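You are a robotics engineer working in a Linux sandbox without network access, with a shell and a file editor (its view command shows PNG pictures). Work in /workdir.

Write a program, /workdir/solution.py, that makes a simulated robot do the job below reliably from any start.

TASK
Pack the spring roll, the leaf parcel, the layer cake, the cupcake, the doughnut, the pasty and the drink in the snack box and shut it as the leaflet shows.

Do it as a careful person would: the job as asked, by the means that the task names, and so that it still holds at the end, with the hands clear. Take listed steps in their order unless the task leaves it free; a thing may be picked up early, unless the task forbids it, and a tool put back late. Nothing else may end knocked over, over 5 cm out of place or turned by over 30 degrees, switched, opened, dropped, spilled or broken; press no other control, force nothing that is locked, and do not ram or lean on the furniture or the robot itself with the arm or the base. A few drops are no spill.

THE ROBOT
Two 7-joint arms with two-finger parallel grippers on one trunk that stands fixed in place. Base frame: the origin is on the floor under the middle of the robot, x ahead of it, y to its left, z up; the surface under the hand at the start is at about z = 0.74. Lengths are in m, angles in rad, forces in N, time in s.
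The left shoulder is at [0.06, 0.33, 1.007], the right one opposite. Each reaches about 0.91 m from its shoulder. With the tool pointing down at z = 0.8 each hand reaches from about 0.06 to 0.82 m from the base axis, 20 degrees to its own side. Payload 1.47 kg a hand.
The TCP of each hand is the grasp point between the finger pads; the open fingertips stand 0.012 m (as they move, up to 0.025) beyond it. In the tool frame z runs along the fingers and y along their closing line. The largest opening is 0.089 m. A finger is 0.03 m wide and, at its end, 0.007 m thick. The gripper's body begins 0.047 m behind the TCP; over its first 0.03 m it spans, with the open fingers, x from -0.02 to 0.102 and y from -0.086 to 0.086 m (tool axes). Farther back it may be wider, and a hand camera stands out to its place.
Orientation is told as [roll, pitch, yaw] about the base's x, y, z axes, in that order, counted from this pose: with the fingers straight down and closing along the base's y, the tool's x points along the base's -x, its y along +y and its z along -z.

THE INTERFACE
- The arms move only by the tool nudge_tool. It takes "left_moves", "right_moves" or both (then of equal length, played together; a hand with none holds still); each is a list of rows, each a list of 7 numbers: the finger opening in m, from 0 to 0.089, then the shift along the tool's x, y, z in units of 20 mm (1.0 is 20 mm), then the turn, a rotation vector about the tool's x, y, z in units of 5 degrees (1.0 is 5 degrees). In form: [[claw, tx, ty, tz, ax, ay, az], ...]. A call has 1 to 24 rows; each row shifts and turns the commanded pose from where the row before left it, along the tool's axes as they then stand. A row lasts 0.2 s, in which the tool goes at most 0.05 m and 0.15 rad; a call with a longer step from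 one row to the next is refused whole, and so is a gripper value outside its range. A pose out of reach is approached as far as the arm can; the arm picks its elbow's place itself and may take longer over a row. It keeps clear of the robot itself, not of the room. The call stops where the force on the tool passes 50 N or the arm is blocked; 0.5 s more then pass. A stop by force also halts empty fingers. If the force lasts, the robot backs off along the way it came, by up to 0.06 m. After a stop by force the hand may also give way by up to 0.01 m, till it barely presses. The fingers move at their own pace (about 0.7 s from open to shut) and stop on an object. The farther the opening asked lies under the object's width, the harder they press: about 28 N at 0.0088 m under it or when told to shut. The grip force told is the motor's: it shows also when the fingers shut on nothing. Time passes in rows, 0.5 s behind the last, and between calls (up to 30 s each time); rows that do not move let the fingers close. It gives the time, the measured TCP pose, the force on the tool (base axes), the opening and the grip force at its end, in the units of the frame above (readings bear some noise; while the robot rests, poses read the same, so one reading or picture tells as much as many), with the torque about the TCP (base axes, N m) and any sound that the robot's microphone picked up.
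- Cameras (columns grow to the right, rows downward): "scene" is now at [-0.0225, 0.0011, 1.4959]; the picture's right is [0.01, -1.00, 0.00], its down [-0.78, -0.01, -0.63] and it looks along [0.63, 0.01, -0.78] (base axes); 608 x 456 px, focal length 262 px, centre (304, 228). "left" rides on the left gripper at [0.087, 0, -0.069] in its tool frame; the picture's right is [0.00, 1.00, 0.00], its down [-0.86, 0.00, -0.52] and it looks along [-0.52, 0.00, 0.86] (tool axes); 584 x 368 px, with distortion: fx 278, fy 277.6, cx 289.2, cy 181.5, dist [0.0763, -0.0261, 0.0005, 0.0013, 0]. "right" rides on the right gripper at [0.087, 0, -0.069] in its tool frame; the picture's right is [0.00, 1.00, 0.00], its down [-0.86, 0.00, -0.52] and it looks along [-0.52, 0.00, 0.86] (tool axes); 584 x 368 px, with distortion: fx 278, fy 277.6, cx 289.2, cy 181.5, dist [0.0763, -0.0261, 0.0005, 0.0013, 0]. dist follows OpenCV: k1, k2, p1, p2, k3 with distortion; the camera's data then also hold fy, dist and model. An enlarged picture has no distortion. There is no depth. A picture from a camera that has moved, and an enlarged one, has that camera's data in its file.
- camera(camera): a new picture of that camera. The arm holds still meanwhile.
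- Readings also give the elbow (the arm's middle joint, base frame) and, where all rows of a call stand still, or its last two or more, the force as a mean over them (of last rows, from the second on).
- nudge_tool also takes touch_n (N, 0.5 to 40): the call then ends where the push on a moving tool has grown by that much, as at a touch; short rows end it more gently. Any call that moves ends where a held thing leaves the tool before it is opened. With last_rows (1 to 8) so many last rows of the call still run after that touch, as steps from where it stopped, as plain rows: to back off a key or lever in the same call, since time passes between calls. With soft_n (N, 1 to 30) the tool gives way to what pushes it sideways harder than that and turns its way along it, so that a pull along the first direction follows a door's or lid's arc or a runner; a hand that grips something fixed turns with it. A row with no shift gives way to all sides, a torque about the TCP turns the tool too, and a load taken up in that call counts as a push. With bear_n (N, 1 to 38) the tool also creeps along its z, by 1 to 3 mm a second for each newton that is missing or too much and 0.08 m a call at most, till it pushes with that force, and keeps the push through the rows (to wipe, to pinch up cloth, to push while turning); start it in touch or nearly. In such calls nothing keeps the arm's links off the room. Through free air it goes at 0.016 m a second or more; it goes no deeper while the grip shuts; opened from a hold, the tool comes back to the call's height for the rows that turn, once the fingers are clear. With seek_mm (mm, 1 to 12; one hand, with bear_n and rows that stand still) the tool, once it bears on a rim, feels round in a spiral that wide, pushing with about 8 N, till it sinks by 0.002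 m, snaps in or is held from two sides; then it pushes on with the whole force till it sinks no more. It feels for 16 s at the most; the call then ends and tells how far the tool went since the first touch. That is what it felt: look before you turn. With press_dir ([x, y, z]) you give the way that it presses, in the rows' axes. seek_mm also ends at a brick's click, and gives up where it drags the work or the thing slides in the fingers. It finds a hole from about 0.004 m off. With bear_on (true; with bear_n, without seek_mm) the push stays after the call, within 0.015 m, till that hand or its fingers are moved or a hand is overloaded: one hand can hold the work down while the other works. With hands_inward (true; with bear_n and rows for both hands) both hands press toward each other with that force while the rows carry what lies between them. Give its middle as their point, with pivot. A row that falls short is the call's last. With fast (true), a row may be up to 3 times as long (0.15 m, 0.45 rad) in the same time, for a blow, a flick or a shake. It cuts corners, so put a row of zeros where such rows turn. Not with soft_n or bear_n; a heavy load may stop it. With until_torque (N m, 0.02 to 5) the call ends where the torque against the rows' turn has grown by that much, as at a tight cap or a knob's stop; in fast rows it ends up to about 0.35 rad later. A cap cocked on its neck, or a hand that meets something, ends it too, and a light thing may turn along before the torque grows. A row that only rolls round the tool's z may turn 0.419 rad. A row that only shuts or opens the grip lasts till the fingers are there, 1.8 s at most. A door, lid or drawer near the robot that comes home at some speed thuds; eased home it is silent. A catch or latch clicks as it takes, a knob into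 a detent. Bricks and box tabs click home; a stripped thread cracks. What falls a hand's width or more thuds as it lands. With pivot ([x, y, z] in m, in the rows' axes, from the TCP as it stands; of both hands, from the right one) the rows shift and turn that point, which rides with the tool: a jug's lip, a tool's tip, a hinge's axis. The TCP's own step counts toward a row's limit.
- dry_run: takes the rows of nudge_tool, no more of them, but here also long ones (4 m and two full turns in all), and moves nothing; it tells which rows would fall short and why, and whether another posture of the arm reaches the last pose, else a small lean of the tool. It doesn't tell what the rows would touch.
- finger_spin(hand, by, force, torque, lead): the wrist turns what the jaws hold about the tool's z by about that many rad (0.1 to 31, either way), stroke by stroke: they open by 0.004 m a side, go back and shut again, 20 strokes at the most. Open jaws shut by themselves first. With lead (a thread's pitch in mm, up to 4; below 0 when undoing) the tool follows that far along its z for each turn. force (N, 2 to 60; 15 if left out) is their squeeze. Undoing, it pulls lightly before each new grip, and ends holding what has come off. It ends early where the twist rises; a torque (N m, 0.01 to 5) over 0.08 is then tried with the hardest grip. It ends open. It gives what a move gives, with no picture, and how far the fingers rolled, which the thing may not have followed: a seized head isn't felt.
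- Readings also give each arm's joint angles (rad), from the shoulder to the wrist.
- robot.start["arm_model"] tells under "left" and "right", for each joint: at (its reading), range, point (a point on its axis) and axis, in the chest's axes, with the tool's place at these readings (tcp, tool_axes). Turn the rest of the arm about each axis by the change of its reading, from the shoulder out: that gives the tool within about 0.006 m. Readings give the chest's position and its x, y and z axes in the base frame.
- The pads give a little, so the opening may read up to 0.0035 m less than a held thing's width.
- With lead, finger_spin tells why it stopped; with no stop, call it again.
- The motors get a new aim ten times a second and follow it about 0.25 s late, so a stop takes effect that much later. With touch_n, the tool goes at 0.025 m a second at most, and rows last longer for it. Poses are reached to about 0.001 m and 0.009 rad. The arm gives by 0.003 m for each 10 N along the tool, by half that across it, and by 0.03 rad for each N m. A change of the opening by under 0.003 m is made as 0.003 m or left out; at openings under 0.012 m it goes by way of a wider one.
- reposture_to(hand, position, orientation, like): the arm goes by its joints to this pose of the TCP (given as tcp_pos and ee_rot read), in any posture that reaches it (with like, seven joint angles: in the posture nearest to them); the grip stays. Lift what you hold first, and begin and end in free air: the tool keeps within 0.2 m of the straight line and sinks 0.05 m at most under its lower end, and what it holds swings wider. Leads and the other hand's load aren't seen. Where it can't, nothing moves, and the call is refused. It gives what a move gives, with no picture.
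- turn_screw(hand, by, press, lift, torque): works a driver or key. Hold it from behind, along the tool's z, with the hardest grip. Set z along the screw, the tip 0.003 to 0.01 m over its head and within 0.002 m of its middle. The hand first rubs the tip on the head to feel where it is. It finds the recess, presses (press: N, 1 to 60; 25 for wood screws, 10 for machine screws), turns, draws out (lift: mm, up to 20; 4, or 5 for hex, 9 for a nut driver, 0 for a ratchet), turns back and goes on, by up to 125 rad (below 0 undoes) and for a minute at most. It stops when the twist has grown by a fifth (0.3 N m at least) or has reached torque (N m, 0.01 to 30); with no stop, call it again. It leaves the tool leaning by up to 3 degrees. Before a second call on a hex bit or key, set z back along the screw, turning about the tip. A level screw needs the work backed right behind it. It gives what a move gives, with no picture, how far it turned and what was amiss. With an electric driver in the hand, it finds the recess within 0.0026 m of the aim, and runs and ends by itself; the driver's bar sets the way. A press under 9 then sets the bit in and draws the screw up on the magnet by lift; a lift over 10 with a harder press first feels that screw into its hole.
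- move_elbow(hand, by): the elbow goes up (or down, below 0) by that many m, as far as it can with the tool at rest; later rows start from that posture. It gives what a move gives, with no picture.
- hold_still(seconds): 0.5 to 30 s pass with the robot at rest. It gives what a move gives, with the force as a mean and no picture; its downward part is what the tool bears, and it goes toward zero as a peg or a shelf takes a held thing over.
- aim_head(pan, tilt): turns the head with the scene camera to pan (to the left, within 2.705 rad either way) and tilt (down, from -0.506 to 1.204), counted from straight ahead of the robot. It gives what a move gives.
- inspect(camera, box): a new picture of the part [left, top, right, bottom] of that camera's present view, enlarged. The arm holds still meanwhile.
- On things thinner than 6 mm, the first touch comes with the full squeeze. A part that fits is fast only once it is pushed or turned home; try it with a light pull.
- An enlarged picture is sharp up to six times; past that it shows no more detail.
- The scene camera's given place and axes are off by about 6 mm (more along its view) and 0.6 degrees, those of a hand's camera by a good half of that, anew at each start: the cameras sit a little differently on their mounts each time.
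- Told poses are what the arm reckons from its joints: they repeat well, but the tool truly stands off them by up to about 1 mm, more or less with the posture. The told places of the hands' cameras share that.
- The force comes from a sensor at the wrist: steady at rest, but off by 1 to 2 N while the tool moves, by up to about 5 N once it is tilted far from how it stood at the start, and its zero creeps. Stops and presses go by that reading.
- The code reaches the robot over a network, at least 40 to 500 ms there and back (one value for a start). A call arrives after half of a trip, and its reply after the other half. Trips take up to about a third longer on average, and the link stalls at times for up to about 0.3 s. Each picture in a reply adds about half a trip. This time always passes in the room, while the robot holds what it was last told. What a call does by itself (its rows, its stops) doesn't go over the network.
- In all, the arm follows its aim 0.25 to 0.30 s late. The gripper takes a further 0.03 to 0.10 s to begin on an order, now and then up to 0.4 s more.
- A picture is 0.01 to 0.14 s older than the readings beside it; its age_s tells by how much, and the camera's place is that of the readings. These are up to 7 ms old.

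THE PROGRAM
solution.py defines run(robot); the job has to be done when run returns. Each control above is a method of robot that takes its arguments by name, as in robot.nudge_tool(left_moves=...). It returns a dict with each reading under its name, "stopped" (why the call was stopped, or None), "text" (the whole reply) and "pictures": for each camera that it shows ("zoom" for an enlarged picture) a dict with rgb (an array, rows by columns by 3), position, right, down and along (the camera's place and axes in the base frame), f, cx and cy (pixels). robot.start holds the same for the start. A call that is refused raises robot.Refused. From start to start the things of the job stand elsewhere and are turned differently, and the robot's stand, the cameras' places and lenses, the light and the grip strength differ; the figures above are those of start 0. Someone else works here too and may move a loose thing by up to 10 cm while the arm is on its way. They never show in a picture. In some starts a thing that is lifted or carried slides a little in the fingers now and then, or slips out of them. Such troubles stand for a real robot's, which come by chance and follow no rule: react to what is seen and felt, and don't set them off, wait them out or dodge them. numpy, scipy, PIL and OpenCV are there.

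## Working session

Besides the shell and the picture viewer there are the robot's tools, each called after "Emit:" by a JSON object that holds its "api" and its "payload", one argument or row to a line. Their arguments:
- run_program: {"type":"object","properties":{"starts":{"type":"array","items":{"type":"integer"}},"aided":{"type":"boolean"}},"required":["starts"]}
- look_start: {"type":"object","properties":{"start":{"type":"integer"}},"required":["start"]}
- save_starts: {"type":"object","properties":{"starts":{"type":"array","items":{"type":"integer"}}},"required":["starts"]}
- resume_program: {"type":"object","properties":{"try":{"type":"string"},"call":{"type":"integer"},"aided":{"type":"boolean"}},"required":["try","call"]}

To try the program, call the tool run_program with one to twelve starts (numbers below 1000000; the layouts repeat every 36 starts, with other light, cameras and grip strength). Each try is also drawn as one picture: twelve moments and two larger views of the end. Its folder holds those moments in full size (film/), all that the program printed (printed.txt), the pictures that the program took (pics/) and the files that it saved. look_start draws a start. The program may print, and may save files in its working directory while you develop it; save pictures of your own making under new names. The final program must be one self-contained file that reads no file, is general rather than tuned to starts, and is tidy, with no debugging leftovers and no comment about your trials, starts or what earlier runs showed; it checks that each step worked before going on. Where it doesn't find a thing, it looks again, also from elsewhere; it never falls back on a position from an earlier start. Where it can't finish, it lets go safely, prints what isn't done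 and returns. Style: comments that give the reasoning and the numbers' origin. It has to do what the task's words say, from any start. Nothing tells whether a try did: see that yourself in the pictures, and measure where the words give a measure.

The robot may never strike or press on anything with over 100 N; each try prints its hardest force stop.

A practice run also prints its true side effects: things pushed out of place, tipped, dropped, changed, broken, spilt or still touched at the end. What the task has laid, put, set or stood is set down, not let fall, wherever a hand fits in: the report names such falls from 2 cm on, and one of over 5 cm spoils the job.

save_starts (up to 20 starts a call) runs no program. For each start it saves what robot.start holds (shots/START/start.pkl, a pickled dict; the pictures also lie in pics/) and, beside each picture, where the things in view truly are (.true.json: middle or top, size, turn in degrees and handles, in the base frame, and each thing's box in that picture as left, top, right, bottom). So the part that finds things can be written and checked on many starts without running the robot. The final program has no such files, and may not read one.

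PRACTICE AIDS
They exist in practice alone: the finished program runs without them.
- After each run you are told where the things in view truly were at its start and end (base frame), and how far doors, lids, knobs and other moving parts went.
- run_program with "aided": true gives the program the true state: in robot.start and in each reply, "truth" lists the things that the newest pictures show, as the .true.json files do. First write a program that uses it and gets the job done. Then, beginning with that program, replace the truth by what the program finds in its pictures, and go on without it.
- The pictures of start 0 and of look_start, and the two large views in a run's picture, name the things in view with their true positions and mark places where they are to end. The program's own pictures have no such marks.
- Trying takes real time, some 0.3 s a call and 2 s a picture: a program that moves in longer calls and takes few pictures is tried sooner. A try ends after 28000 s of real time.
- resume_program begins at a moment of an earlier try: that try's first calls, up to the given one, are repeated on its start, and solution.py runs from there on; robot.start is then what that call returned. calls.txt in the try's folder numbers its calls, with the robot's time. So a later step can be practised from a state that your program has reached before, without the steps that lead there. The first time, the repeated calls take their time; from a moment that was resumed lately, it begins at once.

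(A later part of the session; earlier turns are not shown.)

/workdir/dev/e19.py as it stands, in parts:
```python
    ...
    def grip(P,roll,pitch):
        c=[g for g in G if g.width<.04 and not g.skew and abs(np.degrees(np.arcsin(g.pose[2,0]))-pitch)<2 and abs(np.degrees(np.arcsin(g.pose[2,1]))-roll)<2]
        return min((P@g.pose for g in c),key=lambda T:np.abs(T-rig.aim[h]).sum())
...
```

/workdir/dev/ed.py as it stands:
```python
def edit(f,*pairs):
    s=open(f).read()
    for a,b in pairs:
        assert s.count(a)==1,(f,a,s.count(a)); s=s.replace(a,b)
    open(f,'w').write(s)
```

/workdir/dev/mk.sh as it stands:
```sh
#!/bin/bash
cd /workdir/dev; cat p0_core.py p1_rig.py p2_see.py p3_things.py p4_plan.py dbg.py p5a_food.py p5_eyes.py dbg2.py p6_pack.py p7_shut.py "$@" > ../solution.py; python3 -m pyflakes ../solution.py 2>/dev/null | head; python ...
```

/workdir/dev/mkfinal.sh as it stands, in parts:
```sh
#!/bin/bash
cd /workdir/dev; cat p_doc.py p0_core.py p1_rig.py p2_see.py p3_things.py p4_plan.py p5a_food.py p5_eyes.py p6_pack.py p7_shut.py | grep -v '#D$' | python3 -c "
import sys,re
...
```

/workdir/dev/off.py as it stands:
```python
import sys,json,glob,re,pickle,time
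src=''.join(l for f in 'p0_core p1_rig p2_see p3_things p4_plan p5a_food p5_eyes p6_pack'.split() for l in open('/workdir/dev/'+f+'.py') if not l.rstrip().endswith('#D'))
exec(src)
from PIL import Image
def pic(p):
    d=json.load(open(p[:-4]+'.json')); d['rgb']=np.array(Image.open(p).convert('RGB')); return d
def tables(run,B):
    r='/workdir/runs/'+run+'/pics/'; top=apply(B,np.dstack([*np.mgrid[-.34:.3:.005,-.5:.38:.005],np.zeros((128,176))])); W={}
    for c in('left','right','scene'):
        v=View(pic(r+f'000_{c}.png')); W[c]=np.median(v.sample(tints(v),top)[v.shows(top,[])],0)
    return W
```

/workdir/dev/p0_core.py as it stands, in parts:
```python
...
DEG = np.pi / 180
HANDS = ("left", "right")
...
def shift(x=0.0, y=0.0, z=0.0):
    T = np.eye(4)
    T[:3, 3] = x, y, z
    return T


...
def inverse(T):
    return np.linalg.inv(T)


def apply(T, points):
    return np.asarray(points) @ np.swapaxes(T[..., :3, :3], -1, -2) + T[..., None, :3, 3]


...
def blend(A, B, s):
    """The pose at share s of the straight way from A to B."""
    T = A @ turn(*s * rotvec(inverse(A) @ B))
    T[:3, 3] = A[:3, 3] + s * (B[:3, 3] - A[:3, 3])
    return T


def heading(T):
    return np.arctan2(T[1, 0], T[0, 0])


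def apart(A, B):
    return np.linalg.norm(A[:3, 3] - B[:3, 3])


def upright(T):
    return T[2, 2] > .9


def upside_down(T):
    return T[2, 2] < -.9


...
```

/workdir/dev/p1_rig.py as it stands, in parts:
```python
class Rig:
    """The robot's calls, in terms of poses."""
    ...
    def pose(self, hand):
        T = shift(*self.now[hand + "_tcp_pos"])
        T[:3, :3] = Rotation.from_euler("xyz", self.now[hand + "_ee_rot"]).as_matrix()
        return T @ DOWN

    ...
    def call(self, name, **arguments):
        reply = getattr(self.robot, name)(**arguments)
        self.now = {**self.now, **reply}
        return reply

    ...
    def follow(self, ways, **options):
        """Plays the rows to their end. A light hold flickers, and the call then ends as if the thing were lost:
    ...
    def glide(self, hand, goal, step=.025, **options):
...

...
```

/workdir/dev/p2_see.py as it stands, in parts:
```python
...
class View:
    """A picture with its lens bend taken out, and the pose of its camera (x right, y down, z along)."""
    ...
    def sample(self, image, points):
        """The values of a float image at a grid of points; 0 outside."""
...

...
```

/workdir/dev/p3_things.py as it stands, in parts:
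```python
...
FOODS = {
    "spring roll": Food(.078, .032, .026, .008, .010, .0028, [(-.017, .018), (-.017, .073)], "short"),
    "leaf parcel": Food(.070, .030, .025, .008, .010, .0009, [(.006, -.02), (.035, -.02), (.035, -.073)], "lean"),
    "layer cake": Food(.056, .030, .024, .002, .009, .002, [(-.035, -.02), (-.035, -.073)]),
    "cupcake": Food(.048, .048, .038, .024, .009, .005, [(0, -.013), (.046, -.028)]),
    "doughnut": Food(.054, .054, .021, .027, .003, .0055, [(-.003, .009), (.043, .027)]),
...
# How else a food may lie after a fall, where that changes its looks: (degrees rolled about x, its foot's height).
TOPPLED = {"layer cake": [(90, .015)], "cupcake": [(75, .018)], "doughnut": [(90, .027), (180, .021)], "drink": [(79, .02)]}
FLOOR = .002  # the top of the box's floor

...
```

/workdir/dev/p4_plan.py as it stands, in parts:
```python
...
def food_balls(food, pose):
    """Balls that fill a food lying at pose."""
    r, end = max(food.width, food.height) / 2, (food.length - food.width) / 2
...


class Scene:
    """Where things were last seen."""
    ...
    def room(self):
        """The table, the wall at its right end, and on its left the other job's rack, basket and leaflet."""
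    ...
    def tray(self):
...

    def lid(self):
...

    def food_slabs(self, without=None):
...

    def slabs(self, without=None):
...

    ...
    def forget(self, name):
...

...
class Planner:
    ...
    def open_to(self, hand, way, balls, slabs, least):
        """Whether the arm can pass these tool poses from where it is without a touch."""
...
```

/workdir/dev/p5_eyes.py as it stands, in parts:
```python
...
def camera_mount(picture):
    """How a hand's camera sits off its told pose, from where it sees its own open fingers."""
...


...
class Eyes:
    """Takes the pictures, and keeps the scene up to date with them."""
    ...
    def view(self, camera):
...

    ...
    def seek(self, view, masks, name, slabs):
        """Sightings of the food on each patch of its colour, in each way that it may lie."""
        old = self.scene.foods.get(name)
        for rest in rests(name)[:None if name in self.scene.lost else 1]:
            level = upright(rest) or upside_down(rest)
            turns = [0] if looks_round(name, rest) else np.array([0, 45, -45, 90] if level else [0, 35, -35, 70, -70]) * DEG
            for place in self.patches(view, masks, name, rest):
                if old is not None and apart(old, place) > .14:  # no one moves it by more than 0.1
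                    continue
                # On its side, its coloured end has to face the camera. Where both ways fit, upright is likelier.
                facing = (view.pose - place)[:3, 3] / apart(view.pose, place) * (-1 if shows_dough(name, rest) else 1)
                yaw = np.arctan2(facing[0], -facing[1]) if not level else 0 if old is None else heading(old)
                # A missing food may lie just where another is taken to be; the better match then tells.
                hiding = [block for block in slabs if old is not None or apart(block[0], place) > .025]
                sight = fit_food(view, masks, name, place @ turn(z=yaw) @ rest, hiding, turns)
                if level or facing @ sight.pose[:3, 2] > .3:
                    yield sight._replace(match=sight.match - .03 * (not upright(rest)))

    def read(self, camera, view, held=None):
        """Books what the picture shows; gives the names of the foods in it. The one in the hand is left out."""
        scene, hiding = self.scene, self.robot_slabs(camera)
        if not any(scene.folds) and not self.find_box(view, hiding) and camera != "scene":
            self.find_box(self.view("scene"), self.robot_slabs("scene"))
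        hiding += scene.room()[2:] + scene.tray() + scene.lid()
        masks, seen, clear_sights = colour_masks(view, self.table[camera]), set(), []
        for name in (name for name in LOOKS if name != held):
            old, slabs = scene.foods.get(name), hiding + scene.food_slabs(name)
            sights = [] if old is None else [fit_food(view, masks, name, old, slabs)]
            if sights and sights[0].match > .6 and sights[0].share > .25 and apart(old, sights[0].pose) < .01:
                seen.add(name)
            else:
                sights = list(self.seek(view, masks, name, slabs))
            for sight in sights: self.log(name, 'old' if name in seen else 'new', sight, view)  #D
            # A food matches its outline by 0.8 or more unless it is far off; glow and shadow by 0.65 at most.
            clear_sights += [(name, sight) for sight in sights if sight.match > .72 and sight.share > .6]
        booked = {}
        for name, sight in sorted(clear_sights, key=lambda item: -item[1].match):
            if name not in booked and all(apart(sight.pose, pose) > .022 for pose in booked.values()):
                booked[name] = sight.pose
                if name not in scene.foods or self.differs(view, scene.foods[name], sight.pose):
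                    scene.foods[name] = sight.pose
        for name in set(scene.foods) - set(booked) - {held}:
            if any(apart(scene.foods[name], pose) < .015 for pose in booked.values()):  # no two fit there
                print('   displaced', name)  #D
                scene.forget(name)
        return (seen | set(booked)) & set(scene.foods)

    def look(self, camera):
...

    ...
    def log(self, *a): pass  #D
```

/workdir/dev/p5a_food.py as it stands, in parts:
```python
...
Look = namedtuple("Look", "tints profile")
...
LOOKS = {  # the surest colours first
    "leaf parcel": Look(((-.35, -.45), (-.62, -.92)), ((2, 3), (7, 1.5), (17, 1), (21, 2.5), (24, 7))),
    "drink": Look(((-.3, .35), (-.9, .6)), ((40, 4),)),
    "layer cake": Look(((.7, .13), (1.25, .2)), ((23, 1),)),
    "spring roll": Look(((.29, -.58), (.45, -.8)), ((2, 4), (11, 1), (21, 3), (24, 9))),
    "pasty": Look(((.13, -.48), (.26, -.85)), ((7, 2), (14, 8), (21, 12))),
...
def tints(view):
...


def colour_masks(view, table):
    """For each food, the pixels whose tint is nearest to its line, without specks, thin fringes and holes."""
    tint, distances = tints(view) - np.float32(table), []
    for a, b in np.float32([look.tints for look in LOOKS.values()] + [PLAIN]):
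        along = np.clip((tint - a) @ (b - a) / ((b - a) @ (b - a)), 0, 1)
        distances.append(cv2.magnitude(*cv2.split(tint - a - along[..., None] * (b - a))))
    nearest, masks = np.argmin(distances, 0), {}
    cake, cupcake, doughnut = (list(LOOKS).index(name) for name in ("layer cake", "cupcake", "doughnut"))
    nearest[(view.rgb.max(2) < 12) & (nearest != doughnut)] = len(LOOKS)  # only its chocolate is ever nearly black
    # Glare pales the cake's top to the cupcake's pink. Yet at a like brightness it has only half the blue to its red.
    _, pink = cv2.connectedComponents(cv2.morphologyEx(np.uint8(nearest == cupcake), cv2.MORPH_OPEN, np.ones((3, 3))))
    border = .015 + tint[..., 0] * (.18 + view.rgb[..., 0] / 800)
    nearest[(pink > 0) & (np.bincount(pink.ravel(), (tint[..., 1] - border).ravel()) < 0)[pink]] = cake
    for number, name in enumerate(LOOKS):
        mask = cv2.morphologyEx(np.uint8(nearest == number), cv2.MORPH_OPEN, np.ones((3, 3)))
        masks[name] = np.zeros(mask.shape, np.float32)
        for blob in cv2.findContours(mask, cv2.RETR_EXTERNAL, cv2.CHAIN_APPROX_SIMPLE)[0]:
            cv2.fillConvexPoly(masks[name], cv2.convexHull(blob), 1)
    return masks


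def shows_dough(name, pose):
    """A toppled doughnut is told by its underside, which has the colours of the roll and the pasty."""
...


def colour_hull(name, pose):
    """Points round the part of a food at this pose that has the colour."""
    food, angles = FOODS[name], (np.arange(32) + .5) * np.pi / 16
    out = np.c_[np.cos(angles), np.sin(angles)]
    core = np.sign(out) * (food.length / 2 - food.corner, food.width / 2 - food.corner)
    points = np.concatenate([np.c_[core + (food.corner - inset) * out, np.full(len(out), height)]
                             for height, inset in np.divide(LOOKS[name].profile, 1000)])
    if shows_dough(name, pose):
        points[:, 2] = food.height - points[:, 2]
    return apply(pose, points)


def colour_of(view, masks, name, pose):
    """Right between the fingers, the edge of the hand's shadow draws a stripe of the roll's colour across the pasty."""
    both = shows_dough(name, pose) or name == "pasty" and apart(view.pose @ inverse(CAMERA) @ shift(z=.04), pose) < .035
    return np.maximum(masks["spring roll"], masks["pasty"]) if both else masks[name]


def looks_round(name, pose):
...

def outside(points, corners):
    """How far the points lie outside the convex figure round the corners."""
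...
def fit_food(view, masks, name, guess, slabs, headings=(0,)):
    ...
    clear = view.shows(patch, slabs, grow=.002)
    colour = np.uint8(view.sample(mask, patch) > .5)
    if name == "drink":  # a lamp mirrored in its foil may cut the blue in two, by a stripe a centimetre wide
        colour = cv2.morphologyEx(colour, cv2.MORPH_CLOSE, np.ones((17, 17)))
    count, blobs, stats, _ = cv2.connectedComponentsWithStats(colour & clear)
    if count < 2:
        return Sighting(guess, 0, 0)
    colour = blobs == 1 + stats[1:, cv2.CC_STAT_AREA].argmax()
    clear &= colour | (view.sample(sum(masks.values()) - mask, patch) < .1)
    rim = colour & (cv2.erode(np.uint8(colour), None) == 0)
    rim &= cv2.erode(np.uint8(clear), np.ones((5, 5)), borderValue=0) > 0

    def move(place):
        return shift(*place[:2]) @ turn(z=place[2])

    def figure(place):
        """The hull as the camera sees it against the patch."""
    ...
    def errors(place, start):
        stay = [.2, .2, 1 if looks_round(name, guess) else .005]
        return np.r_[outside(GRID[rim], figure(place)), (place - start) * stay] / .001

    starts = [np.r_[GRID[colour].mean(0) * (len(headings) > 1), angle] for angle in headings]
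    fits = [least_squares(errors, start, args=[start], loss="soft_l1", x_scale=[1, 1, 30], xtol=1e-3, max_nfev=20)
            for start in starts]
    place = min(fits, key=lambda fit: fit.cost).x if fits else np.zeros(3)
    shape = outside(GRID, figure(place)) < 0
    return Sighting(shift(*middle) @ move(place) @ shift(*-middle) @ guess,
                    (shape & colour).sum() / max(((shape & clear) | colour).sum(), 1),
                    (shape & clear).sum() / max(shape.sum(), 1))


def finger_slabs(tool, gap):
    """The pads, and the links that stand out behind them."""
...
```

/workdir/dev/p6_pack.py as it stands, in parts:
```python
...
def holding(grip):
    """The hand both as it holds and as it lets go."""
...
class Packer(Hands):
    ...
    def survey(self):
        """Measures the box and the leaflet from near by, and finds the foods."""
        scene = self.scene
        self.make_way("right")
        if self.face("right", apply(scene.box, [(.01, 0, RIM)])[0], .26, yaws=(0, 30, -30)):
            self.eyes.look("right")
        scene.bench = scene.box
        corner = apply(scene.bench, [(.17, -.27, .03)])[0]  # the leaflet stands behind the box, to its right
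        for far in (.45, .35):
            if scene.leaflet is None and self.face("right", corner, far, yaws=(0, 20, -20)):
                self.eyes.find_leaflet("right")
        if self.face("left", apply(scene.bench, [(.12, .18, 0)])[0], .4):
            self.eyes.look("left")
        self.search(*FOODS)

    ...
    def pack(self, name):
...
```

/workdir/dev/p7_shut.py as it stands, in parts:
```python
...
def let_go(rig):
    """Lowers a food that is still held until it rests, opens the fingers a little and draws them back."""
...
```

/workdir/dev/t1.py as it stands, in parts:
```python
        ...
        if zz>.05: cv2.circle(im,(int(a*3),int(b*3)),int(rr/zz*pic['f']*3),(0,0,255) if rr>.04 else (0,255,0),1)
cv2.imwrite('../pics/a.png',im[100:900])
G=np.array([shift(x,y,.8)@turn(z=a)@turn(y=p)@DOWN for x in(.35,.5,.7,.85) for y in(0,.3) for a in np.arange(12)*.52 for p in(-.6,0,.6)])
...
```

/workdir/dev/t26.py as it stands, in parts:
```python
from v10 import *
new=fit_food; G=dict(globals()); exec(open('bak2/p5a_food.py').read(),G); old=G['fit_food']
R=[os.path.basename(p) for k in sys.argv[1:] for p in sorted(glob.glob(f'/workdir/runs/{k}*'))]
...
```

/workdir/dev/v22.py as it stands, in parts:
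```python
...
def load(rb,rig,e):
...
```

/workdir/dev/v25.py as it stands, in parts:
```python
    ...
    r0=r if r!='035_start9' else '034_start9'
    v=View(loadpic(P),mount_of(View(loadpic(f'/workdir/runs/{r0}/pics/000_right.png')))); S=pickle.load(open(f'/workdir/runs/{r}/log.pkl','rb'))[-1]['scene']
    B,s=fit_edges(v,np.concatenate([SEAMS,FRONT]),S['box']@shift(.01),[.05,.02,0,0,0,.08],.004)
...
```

View /workdir/pics/a.png

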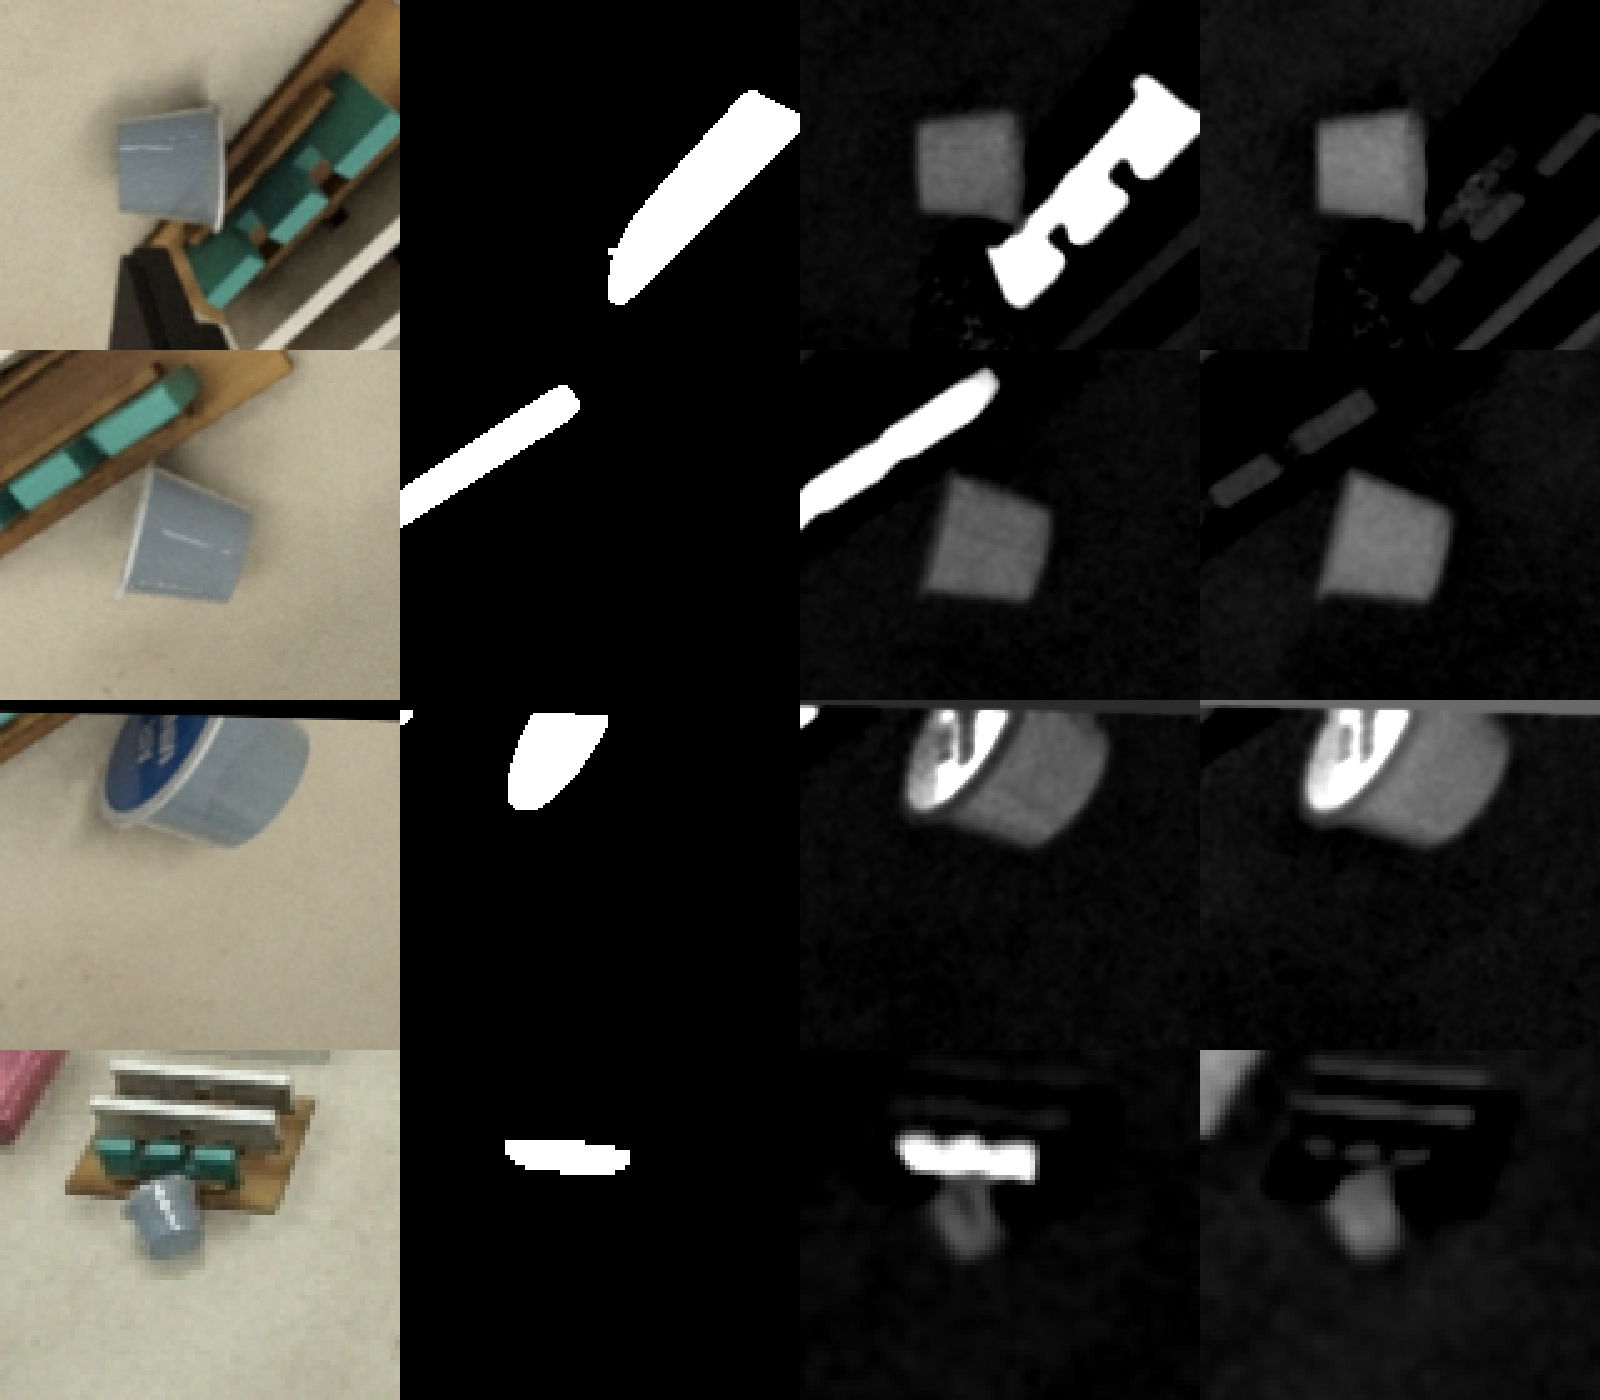

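```bash
cd /workdir/dev; python3 - <<'E'
from ed import edit
edit('p5a_food.py',('''def colour_masks(view, table):
    """For each food, the pixels whose tint is nearest to its line, without specks, thin fringes and holes."""
''','''def filled(pixels):
    """These pixels without specks, thin fringes and holes."""
    mask, opened = np.zeros(pixels.shape, np.float32), cv2.morphologyEx(np.uint8(pixels), cv2.MORPH_OPEN, np.ones((3, 3)))
    for blob in cv2.findContours(opened, cv2.RETR_EXTERNAL, cv2.CHAIN_APPROX_SIMPLE)[0]:
        cv2.fillConvexPoly(mask, cv2.convexHull(blob), 1)
    return mask


def colour_masks(view, table):
    """For each food, the pixels whose tint is nearest to its line; for "cup", all that are at least a pale blue."""
'''),('''    nearest, masks = np.argmin(distances, 0), {}
''','''    nearest = np.argmin(distances, 0)
'''),('''    for number, name in enumerate(LOOKS):
        mask = cv2.morphologyEx(np.uint8(nearest == number), cv2.MORPH_OPEN, np.ones((3, 3)))
        masks[name] = np.zeros(mask.shape, np.float32)
        for blob in cv2.findContours(mask, cv2.RETR_EXTERNAL, cv2.CHAIN_APPROX_SIMPLE)[0]:
            cv2.fillConvexPoly(masks[name], cv2.convexHull(blob), 1)
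    return masks
''','''    return {"cup": filled((tint[..., 0] < CUP.tints[0] / 2) & (tint[..., 1] > CUP.tints[1] * .6)),
            **{name: filled(nearest == number) for number, name in enumerate(LOOKS)}}
'''),('''}
GRID =''','''}
CUP = Look((-.15, .19), ((0, 7.5), (40, .5)))  # the drink's whole cup
GRID ='''),('''def colour_hull(name, pose):''','''def shows_cup(name, pose):
    """A toppled drink is told by its whole cup, as its foil may face away."""
    return name == "drink" and not upright(pose)


def colour_hull(name, pose):'''),('''np.divide(LOOKS[name].profile, 1000)])''','''np.divide((CUP if shows_cup(name, pose) else LOOKS[name]).profile, 1000)])'''),
('''if both else masks[name]
''','''if both else masks["cup" if shows_cup(name, pose) else name]
'''),('''sum(masks.values()) - mask''','''sum(map(masks.get, LOOKS)) - mask'''))
edit('p5_eyes.py',('''            level = upright(rest) or upside_down(rest)
            turns = [0] if looks_round(name, rest) else np.array([0, 45, -45, 90] if level else [0, 35, -35, 70, -70]) * DEG
''','''            level = upright(rest) or upside_down(rest)
            turns = [0] if looks_round(name, rest) else range(0, 360, 45) if shows_cup(name, rest) \\
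                else [0, 45, -45, 90] if level else [0, 35, -35, 70, -70]
'''),('''hiding, turns)
                if level or facing''','''hiding, np.radians(turns))
                if level or shows_cup(name, rest) or facing'''))
edit('p3_things.py',('''"doughnut": [(90, .027), (180, .021)], "drink": [(79, .02)]}''','''"doughnut": [(90, .027), (180, .021)],
           "drink": [(79, .02), (180, .04)]}'''))
edit('p6_pack.py',('''        scene.bench = scene.box
''','''        if apart(scene.bench, scene.box) < .04:  # else someone has moved it since the first sight
            scene.bench = scene.box
'''))
E
cat > t28.py <<'E'
from off import *
# all drink hypotheses on logged pictures in which the truth lists the drink
def go(run,step=1):
    L=pickle.load(open(f'/workdir/runs/{run}/log.pkl','rb')); fs=[f for f in sorted(glob.glob(f'/workdir/runs/{run}/pics/*.png')) if '/000_' not in f]
    if len(fs)!=len(L): print(run,len(fs),len(L)); return
    base=run if glob.glob(f'/workdir/runs/{run}/pics/000_left.png') else BASE[run]
    B=L[-1]['scene']['bench']; W=tables(base,B)
    M={h:camera_mount(pic(f'/workdir/runs/{base}/pics/000_{h}.png')) for h in HANDS}; M['scene']=np.eye(4)
    for f,e in list(zip(fs,L))[::step]:
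        if 'drink' not in e['seen'] or not e['scene']: continue
        t=e['truth']['drink']
        if t['foot_top_z'][0]>.745: continue
        E=Eyes.__new__(Eyes); E.scene=sc=Scene(e['scene']['box']); sc.bench=B; sc.leaflet=e['scene']['leaflet']; sc.foods={k:v for k,v in e['scene']['foods'].items() if k!='drink'}; sc.lost={'drink'}
        c=e['camera']; v=View(pic(f),M[c]); masks=colour_masks(v,W[c])
        hid=sc.room()[2:]+sc.tray()+sc.lid()+sc.food_slabs()+(finger_slabs(e['aim'][c],e['gap'][c]) if c!='scene' else [])
        S=sorted([s for s in E.seek(v,masks,'drink',hid) if s.share>.6 and s.match>.6],key=lambda s:-s.match)
        if not S: continue
        o=lambda s:'%s %.2f e%.0f h%.0f'%('U' if upright(s.pose) else 'D' if upside_down(s.pose) else 'S',s.match,1e3*np.linalg.norm(apply(s.pose,[(0,0,.02)])[0,:2]-t['centre'][:2]),heading(s.pose)/DEG)
        k='U' if t['tilt']<10 else 'S' if t['tilt']<120 else 'D'
        bad=S[0].match>.72 and o(S[0])[0]!=k
        if bad or k!='U': print('BAD' if bad else '   ',run,f[-13:-4],k,'d%.2f'%np.linalg.norm(v.pose[:3,3]-t['centre']),' | '.join(map(o,S[:3])))
        N[bad]+=1
N=[0,0]
BASE={'071_start95':'070_start95'}
for r in sys.argv[1:]: go(r)
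print(N)
E
ls -d ../runs/06[6-9]* | tr '\n' ' '; python3 t28.py 071_start95 069_start85 069_start86 069_start87 069_start88
```

```text
../runs/066_start72 ../runs/067_start72 ../runs/067_start77 ../runs/068_start79 ../runs/068_start80 ../runs/068_start81 ../runs/068_start82 ../runs/068_start83 ../runs/068_start84 ../runs/068_start85 ../runs/068_start86 ../runs/069_start79 ../runs/069_start81 ../runs/069_start82 ../runs/069_start86 ../runs/069_start87 ../runs/069_start88 ../runs/069_start89 ../runs/069_start90 071_start95 28 27Traceback (most recent call last):
  File "/workdir/dev/t28.py", line 25, in <module>
    for r in sys.argv[1:]: go(r)
                           ~~^^^
  File "/workdir/dev/t28.py", line 4, in go
    L=pickle.load(open(f'/workdir/runs/{run}/log.pkl','rb')); fs=[f for f in sorted(glob.glob(f'/workdir/runs/{run}/pics/*.png')) if '/000_' not in f]
                  ~~~~^^^^^^^^^^^^^^^^^^^^^^^^^^^^^^^^^^^^^
FileNotFoundError: [Errno 2] No such file or directory: '/workdir/runs/069_start85/log.pkl'
```

```bash
cd /workdir/dev; sed -i "s/    if len(fs)!=len(L): print/    fs=fs[-len(L):] if run in BASE else fs\n    if len(fs)!=len(L): print/" t28.py; nproc; (python3 t28.py 071_start95 069_start79 069_start82 > o1.txt & python3 t28.py 069_start86 069_start87 > o2.txt & python3 t28.py 069_start88 069_start89 069_start90 > o3.txt; wait); cat o1.txt o2.txt o3.txt
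```

```text
2
    071_start95 380_scene S d0.98 S 0.78 e22 h47 | D 0.75 e18 h0
    071_start95 381_scene S d0.98 S 0.77 e21 h47 | D 0.76 e18 h0
    071_start95 /415_left S d0.31 S 0.87 e6 h136
    071_start95 418_scene S d0.98 S 0.78 e22 h47 | D 0.76 e18 h0
    071_start95 /444_left S d0.28 S 0.82 e1 h129 | D 0.70 e1 h0
    071_start95 /446_left S d0.27 S 0.91 e2 h127 | D 0.87 e2 h-0
BAD 069_start79 115_right U d0.30 S 0.89 e310 h-139
BAD 069_start79 /134_left U d0.33 S 0.88 e10 h-155 | D 0.81 e28 h-0
BAD 069_start82 125_right U d0.36 S 0.91 e301 h-139
BAD 069_start82 160_right U d0.36 S 0.73 e330 h-83 | D 0.69 e338 h0
[33, 4]
BAD 069_start87 019_right U d0.65 S 0.88 e13 h168 | U 0.86 e11 h-0 | D 0.82 e35 h0
BAD 069_start87 /403_left U d0.25 S 0.93 e29 h-144 | U 0.92 e1 h0
BAD 069_start87 /410_left U d0.26 S 0.94 e28 h-145 | U 0.92 e1 h0
[31, 3]
BAD 069_start88 163_right U d0.37 S 0.76 e235 h-41Traceback (most recent call last):
  File "/workdir/dev/t28.py", line 26, in <module>
    for r in sys.argv[1:]: go(r)
                           ~~^^^
  File "/workdir/dev/t28.py", line 23, in go
    N[bad]+=1
    ~^^^^^
TypeError: list indices must be integers or slices, not numpy.bool
```

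```bash
cd /workdir/dev; python3 - <<'E'
from ed import edit
edit('p5a_food.py',('''((0, 7.5), (40, .5)))  # the drink's whole cup''','''((0, 7.5), (40, .5), (40, 4)))  # the drink's whole cup; the last ring is the foil's'''),
('''    shape = outside(GRID, figure(place)) < 0
''','''    shape = outside(GRID, figure(place)) < 0
    agree = shape & colour
    if shows_cup(name, guess):  # its foil has to show where it faces the camera, and only there
        ring = np.float32(figure(place)[-32:])
        foil = (outside(GRID, ring) < 0) & (cv2.contourArea(ring, oriented=True) > 0)
        agree &= foil == (view.sample(masks[name], patch) > .5)
'''),('''(shape & colour).sum() / max''','''agree.sum() / max'''))
from off import *
ims=[]
for r,f in (('069_start79','115_right'),('069_start82','125_right'),('069_start82','160_right'),('069_start88','163_right')):
    B=pickle.load(open(f'/workdir/runs/{r}/log.pkl','rb'))[-1]['scene']['bench']; W=tables(r,B)
    v=View(pic(f'/workdir/runs/{r}/pics/{f}.png')); M=colour_masks(v,W['right'])
    o=v.rgb.copy(); o[M['cup']>0]=(0,0,255); ims.append(np.hstack([v.rgb,o]))
    t=(tints(v)-W['right']); n,l,st,_=cv2.connectedComponentsWithStats(np.uint8(M['cup']))
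    print(r,[(st[i,4],np.median(t[l==i],0).round(2).tolist(),np.median(v.rgb[l==i],0).tolist()) for i in range(1,n) if st[i,4]>200])
Image.fromarray(np.vstack(ims)).save('../pics/a.png')
E
sed -i 's/N\[bad\]/N[int(bad)]/' t28.py
```

```text
069_start79 [(np.int32(214912), [0.05000000074505806, -0.11999999731779099], [88.0, 75.0, 55.0])]
069_start82 [(np.int32(214912), [0.07000000029802322, -0.12999999523162842], [109.0, 90.0, 63.0])]
069_start82 [(np.int32(214912), [0.009999999776482582, -0.009999999776482582], [135.0, 121.0, 96.0])]
069_start88 [(np.int32(214912), [0.05000000074505806, -0.12999999523162842], [83.0, 70.0, 47.0])]
```

View /workdir/pics/a.png

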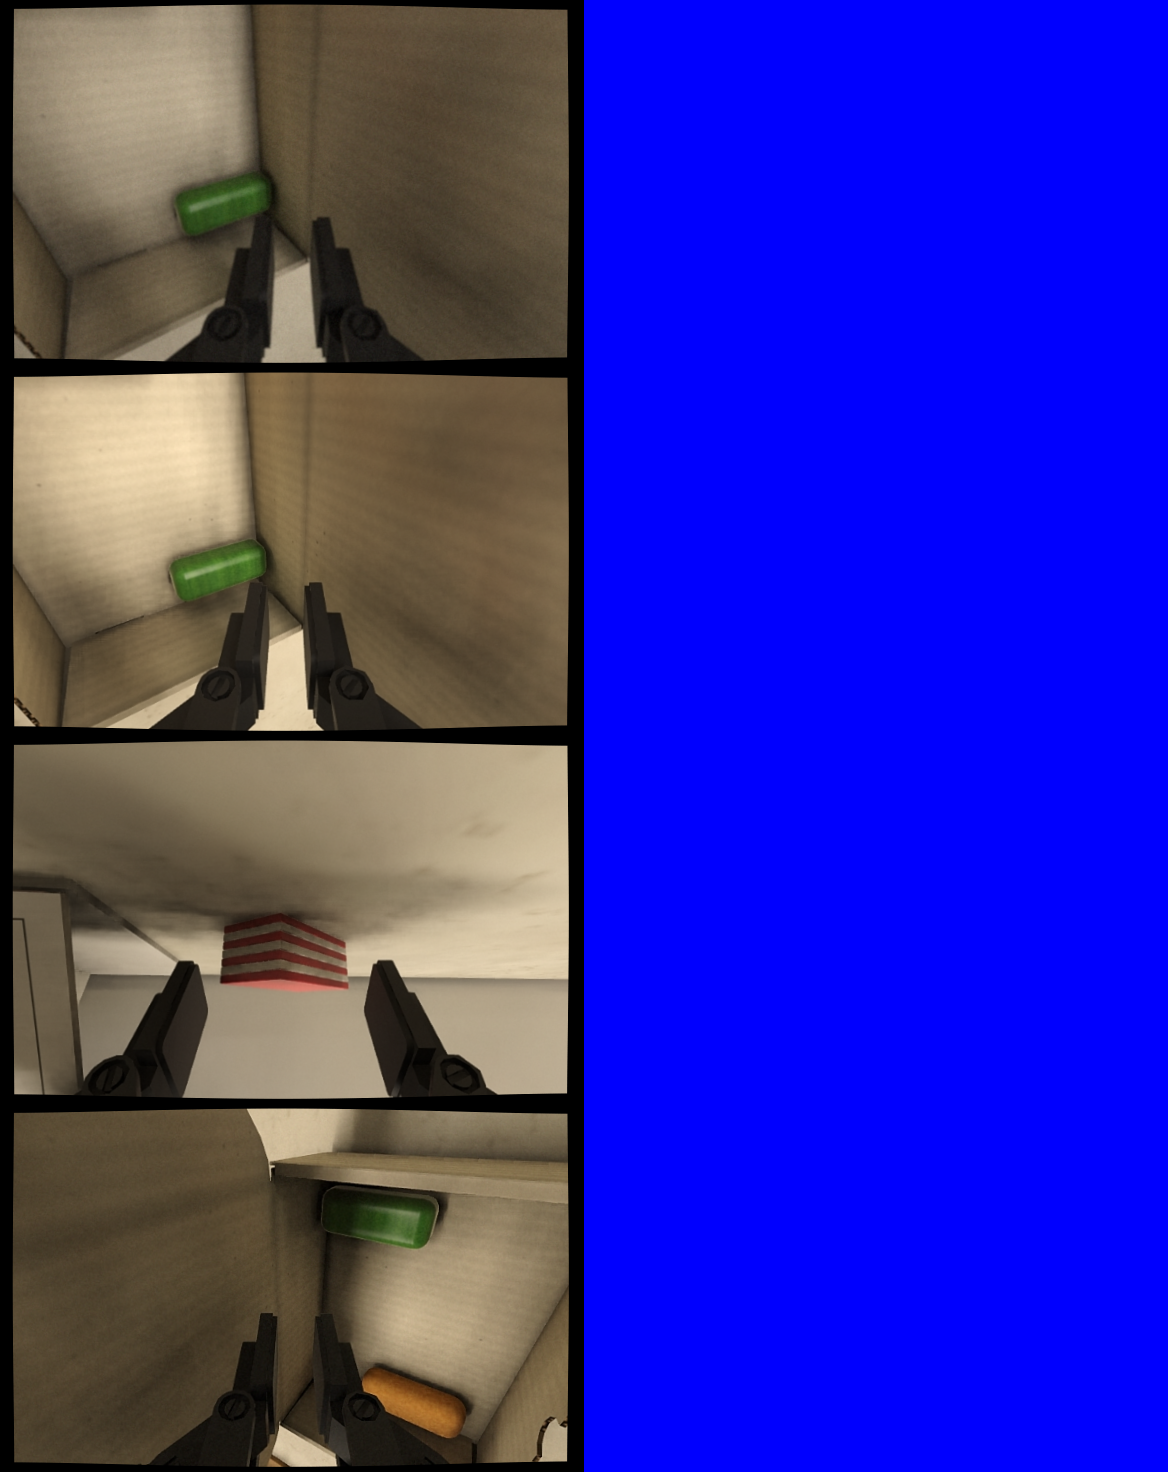

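```bash
cd /workdir/dev; python3 - <<'E'
from ed import edit
edit('p5a_food.py',('''    nearest = np.argmin(distances, 0)
''','''    nearest = np.where(view.frame > .99, np.argmin(distances, 0), len(LOOKS))
'''),('''    return {"cup": filled((tint[..., 0] < CUP.tints[0] / 2) & (tint[..., 1] > CUP.tints[1] * .6)),
            **{name: filled(nearest == number) for number, name in enumerate(LOOKS)}}
''','''    blue = (tint / CUP.tints > [.5, .6]).all(2) & (view.rgb[..., 2] > 40) & (view.frame > .99)
    return {"cup": filled(blue), **{name: filled(nearest == number) for number, name in enumerate(LOOKS)}}
'''))
E
(python3 t28.py 071_start95 069_start79 069_start82 069_start86 > o1.txt & python3 t28.py  069_start87  069_start88 069_start89 069_start90 > o2.txt ; wait); cat o1.txt o2.txt; grep -l "TILT" ../runs/0[456]*/printed.txt | tr '\n' ' '; python3 - <<'E'
import pickle,glob
for f in sorted(glob.glob('/workdir/runs/0[3-7]*/log.pkl')):
    L=pickle.load(open(f,'rb')); s={}
    for e in L:
        for n in e['seen']:
            t=e['truth'][n]
            if n in('drink','cupcake','doughnut','layer cake','pasty','spring roll','leaf parcel') and t['tilt']>60: s.setdefault(n,[]).append(int(t['tilt']))
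    if s: print(f.split('/')[3],{k:(len(v),sorted(set(v))[::4]) for k,v in s.items()})
E
```

```text
    071_start95 380_scene S d0.98 S 0.78 e22 h47 | D 0.76 e18 h0
    071_start95 381_scene S d0.98 S 0.77 e21 h47
    071_start95 /415_left S d0.31 S 0.87 e5 h136
    071_start95 418_scene S d0.98 S 0.78 e22 h47 | D 0.77 e18 h0
    071_start95 /444_left S d0.28 S 0.82 e1 h129 | D 0.70 e1 h0
    071_start95 /446_left S d0.27 S 0.86 e2 h127 | D 0.60 e2 h0
BAD 069_start82 /354_left U d0.15 D 0.75 e29 h-0 | S 0.64 e16 h59
BAD 069_start82 /356_left U d0.13 S 0.92 e12 h59 | D 0.88 e23 h-0
BAD 069_start82 /366_left U d0.16 D 0.75 e29 h-0 | S 0.65 e12 h154
BAD 069_start82 /368_left U d0.13 S 0.92 e13 h59 | D 0.88 e23 h0
[50, 4]
[58, 0]
../runs/044_start52/printed.txt ../runs/050_start52/printed.txt ../runs/051_start52/printed.txt ../runs/052_start54/printed.txt ../runs/059_start72/printed.txt 044_start52 {'spring roll': (57, [180])}
049_start52 {'spring roll': (6, [180])}
050_start52 {'spring roll': (61, [180])}
051_start52 {'spring roll': (2, [180])}
052_start54 {'layer cake': (87, [180])}
056_start61 {'doughnut': (37, [90]), 'layer cake': (9, [180])}
057_start65 {'drink': (11, [77]), 'cupcake': (31, [75]), 'doughnut': (6, [90])}
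058_start64 {'cupcake': (22, [75]), 'doughnut': (10, [90])}
059_start72 {'spring roll': (68, [180])}
060_start72 {'spring roll': (1, [90])}
061_start72 {'spring roll': (1, [90])}
071_start95 {'drink': (27, [79])}
```

```bash
cd /workdir/dev; cat ../runs/069_start82/printed.txt | tail -12; python3 - <<'E'
from off import *
ims=[]
for r,f in (('069_start82','354_left'),('069_start82','356_left'),('069_start82','358_left')):
    B=pickle.load(open(f'/workdir/runs/{r}/log.pkl','rb'))[-1]['scene']['bench']; W=tables(r,B)
    try: v=View(pic(f'/workdir/runs/{r}/pics/{f}.png'))
    except: continue
    M=colour_masks(v,W['left'])
    o=v.rgb.copy(); o[M['cup']>0]=(0,255,255);o[M['drink']>0]=(0,0,255); ims.append(np.hstack([v.rgb,o]))
Image.fromarray(np.vstack(ims)).save('../pics/a.png')
E
```

```text
   no route
cupca l 4.6 0.2 ok s p t373
dough l 1.2 0.2 ok s p t434
pasty l 1.3 0.0 ok   gap 30.6 w 31.6 9.3 2.0
 s t481
drink l 2.6 0.8 aside
   moved at stage 2 False 0.0
drink l 2.6 0.8 aside
   sag2 0.0 [0.44 0.   0.   0.   0.   0.   0.   0.  ]
drink l 0.5 0.0 ok s t588
shut 0.88 0.87 0.79 0.78
All seven are in the box, and it is shut.
```

View /workdir/pics/a.png

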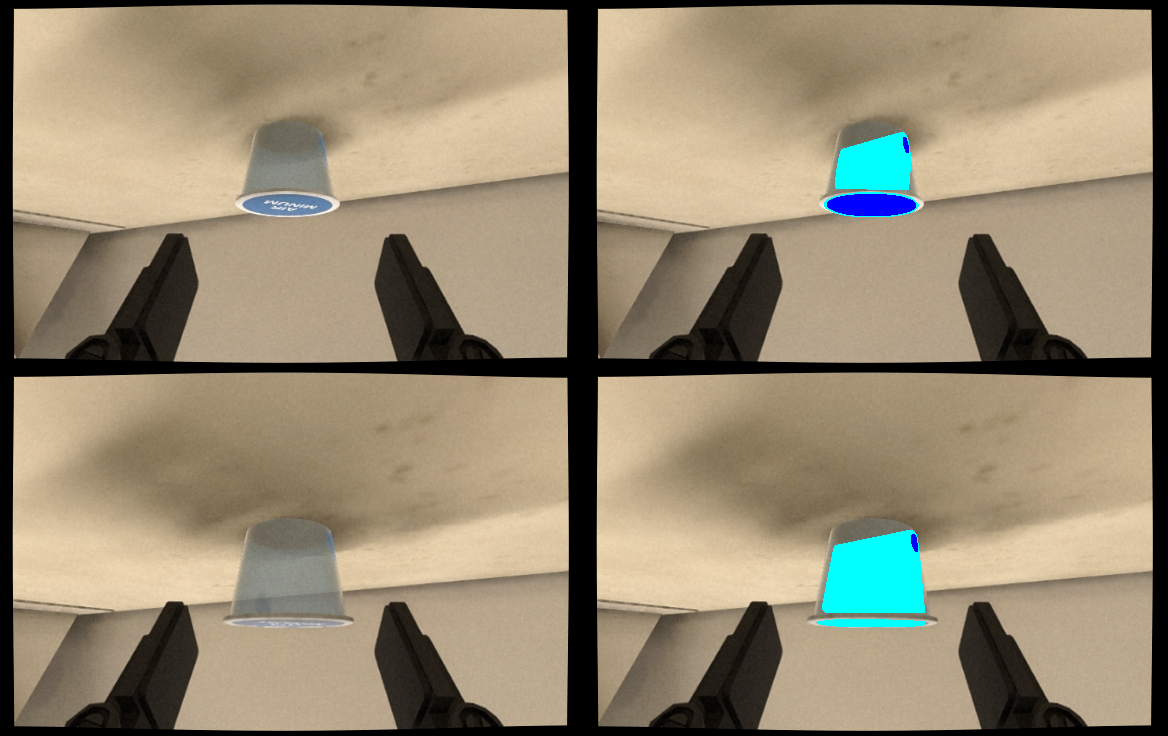

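```bash
cd /workdir/dev; python3 - <<'E'
from ed import edit
edit('p5_eyes.py',('''                facing = (view.pose - place)[:3, 3] / apart(view.pose, place) * (-1 if shows_dough(name, rest) else 1)
''','''                facing = (view.pose - place)[:3, 3] / apart(view.pose, place)
                if shows_cup(name, rest) and facing[2] < .55:  # from lower down, an upright drink looks much the same
                    continue
                facing *= -1 if shows_dough(name, rest) else 1
'''),('''            else:
                sights = list(self.seek(view, masks, name, slabs))
''','''            else:
                sights = []
            if not sights or shows_cup(name, old):  # a cup's outline half fits in any direction
                sights += self.seek(view, masks, name, slabs)
'''))
E
cat > e34.py <<'E'

import itertools
DROPS={'layer cake':2,'cupcake':2,'doughnut':3,'drink':3}
_put=Packer.put; RNG=np.random.default_rng(SEED if 'SEED' in globals() else 1)
def truth_of(self,name):
    self.rig.call('hold_still',seconds=1)
    for c in ('scene',)+HANDS:
        r=self.rig.call('camera',camera=c)
        for t in r.get('truth') or []:
            if t['name']==name: return '%s tilt %d'%((inverse(self.scene.bench)@np.r_[t['centre'],1])[:3].round(3),t['tilt'])
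def put(self,name,hand,grip,places,*a,**k):
    rig,scene=self.rig,self.scene
    if DROPS.get(name,0)>0 and upright(scene.foods[name]):
        h=RNG.uniform(.07,.17); up=shift(z=h)@rig.aim[hand]; balls=np.r_[holding(grip),food_balls(FOODS[name],inverse(grip.pose))]
        for a_ in RNG.permutation(12)*30*DEG:
            d=np.array([np.cos(a_),np.sin(a_),0]); s=RNG.uniform(.012,.03)
            way=[shift(*d*s*i)@up for i in range(1,6)]
            if way[-1][0,3]>.36 and self.plan.open_to(hand,[blend(rig.aim[hand],up,.5),up]+way,balls,scene.slabs(name),.004):
                DROPS[name]-=1; self.fallen.add(name)
                rig.glide(hand,up); g=rig.gap[hand]
                rig.follow({hand:[(T,g+.008*(i>0)) for i,T in enumerate(way)]})
                rig.call('hold_still',seconds=3)
                print('\nDROP',name,'h%.2f'%(h+.03),truth_of(self,name),'t%d'%rig.now['t'])
                scene.forget(name); self.eyes.look(hand)
                return True
    return _put(self,name,hand,grip,places,*a,**k)
Packer.put=put
_search=Packer.search
def search(self,*names):
    miss=[n for n in names if n not in self.scene.foods]; t=self.rig.now['t']; _search(self,*names)
    for n in names:
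        if n in self.scene.lost and n in self.scene.foods and (n in miss or not upright(self.scene.foods[n])):
            P=self.scene.foods[n]; print('  found',n[:4],apply(inverse(self.scene.bench)@P,[(0,0,FOODS[n].height/2)])[0].round(3),'z%.1f'%P[2,2],'in %ds'%(self.rig.now['t']-t))
Packer.search=search
def run(robot):
    global RNG
    RNG=np.random.default_rng(int(abs(robot.start['left_tcp_pos'][0]*1e4+robot.start['right_tcp_pos'][1]*1e4)))
    rig=Rig(robot); eyes=Eyes(rig); P=Packer(rig,eyes); P.survey()
    for n in DROPS:
        for k in range(2):
            try: P.pack(n); break
            except Stuck as e:
                print('STUCK',e,truth_of(P,n))
                if 'get into' not in str(e): let_go(rig); break
E
./mk.sh e34.py
```

```text
(no output)
```

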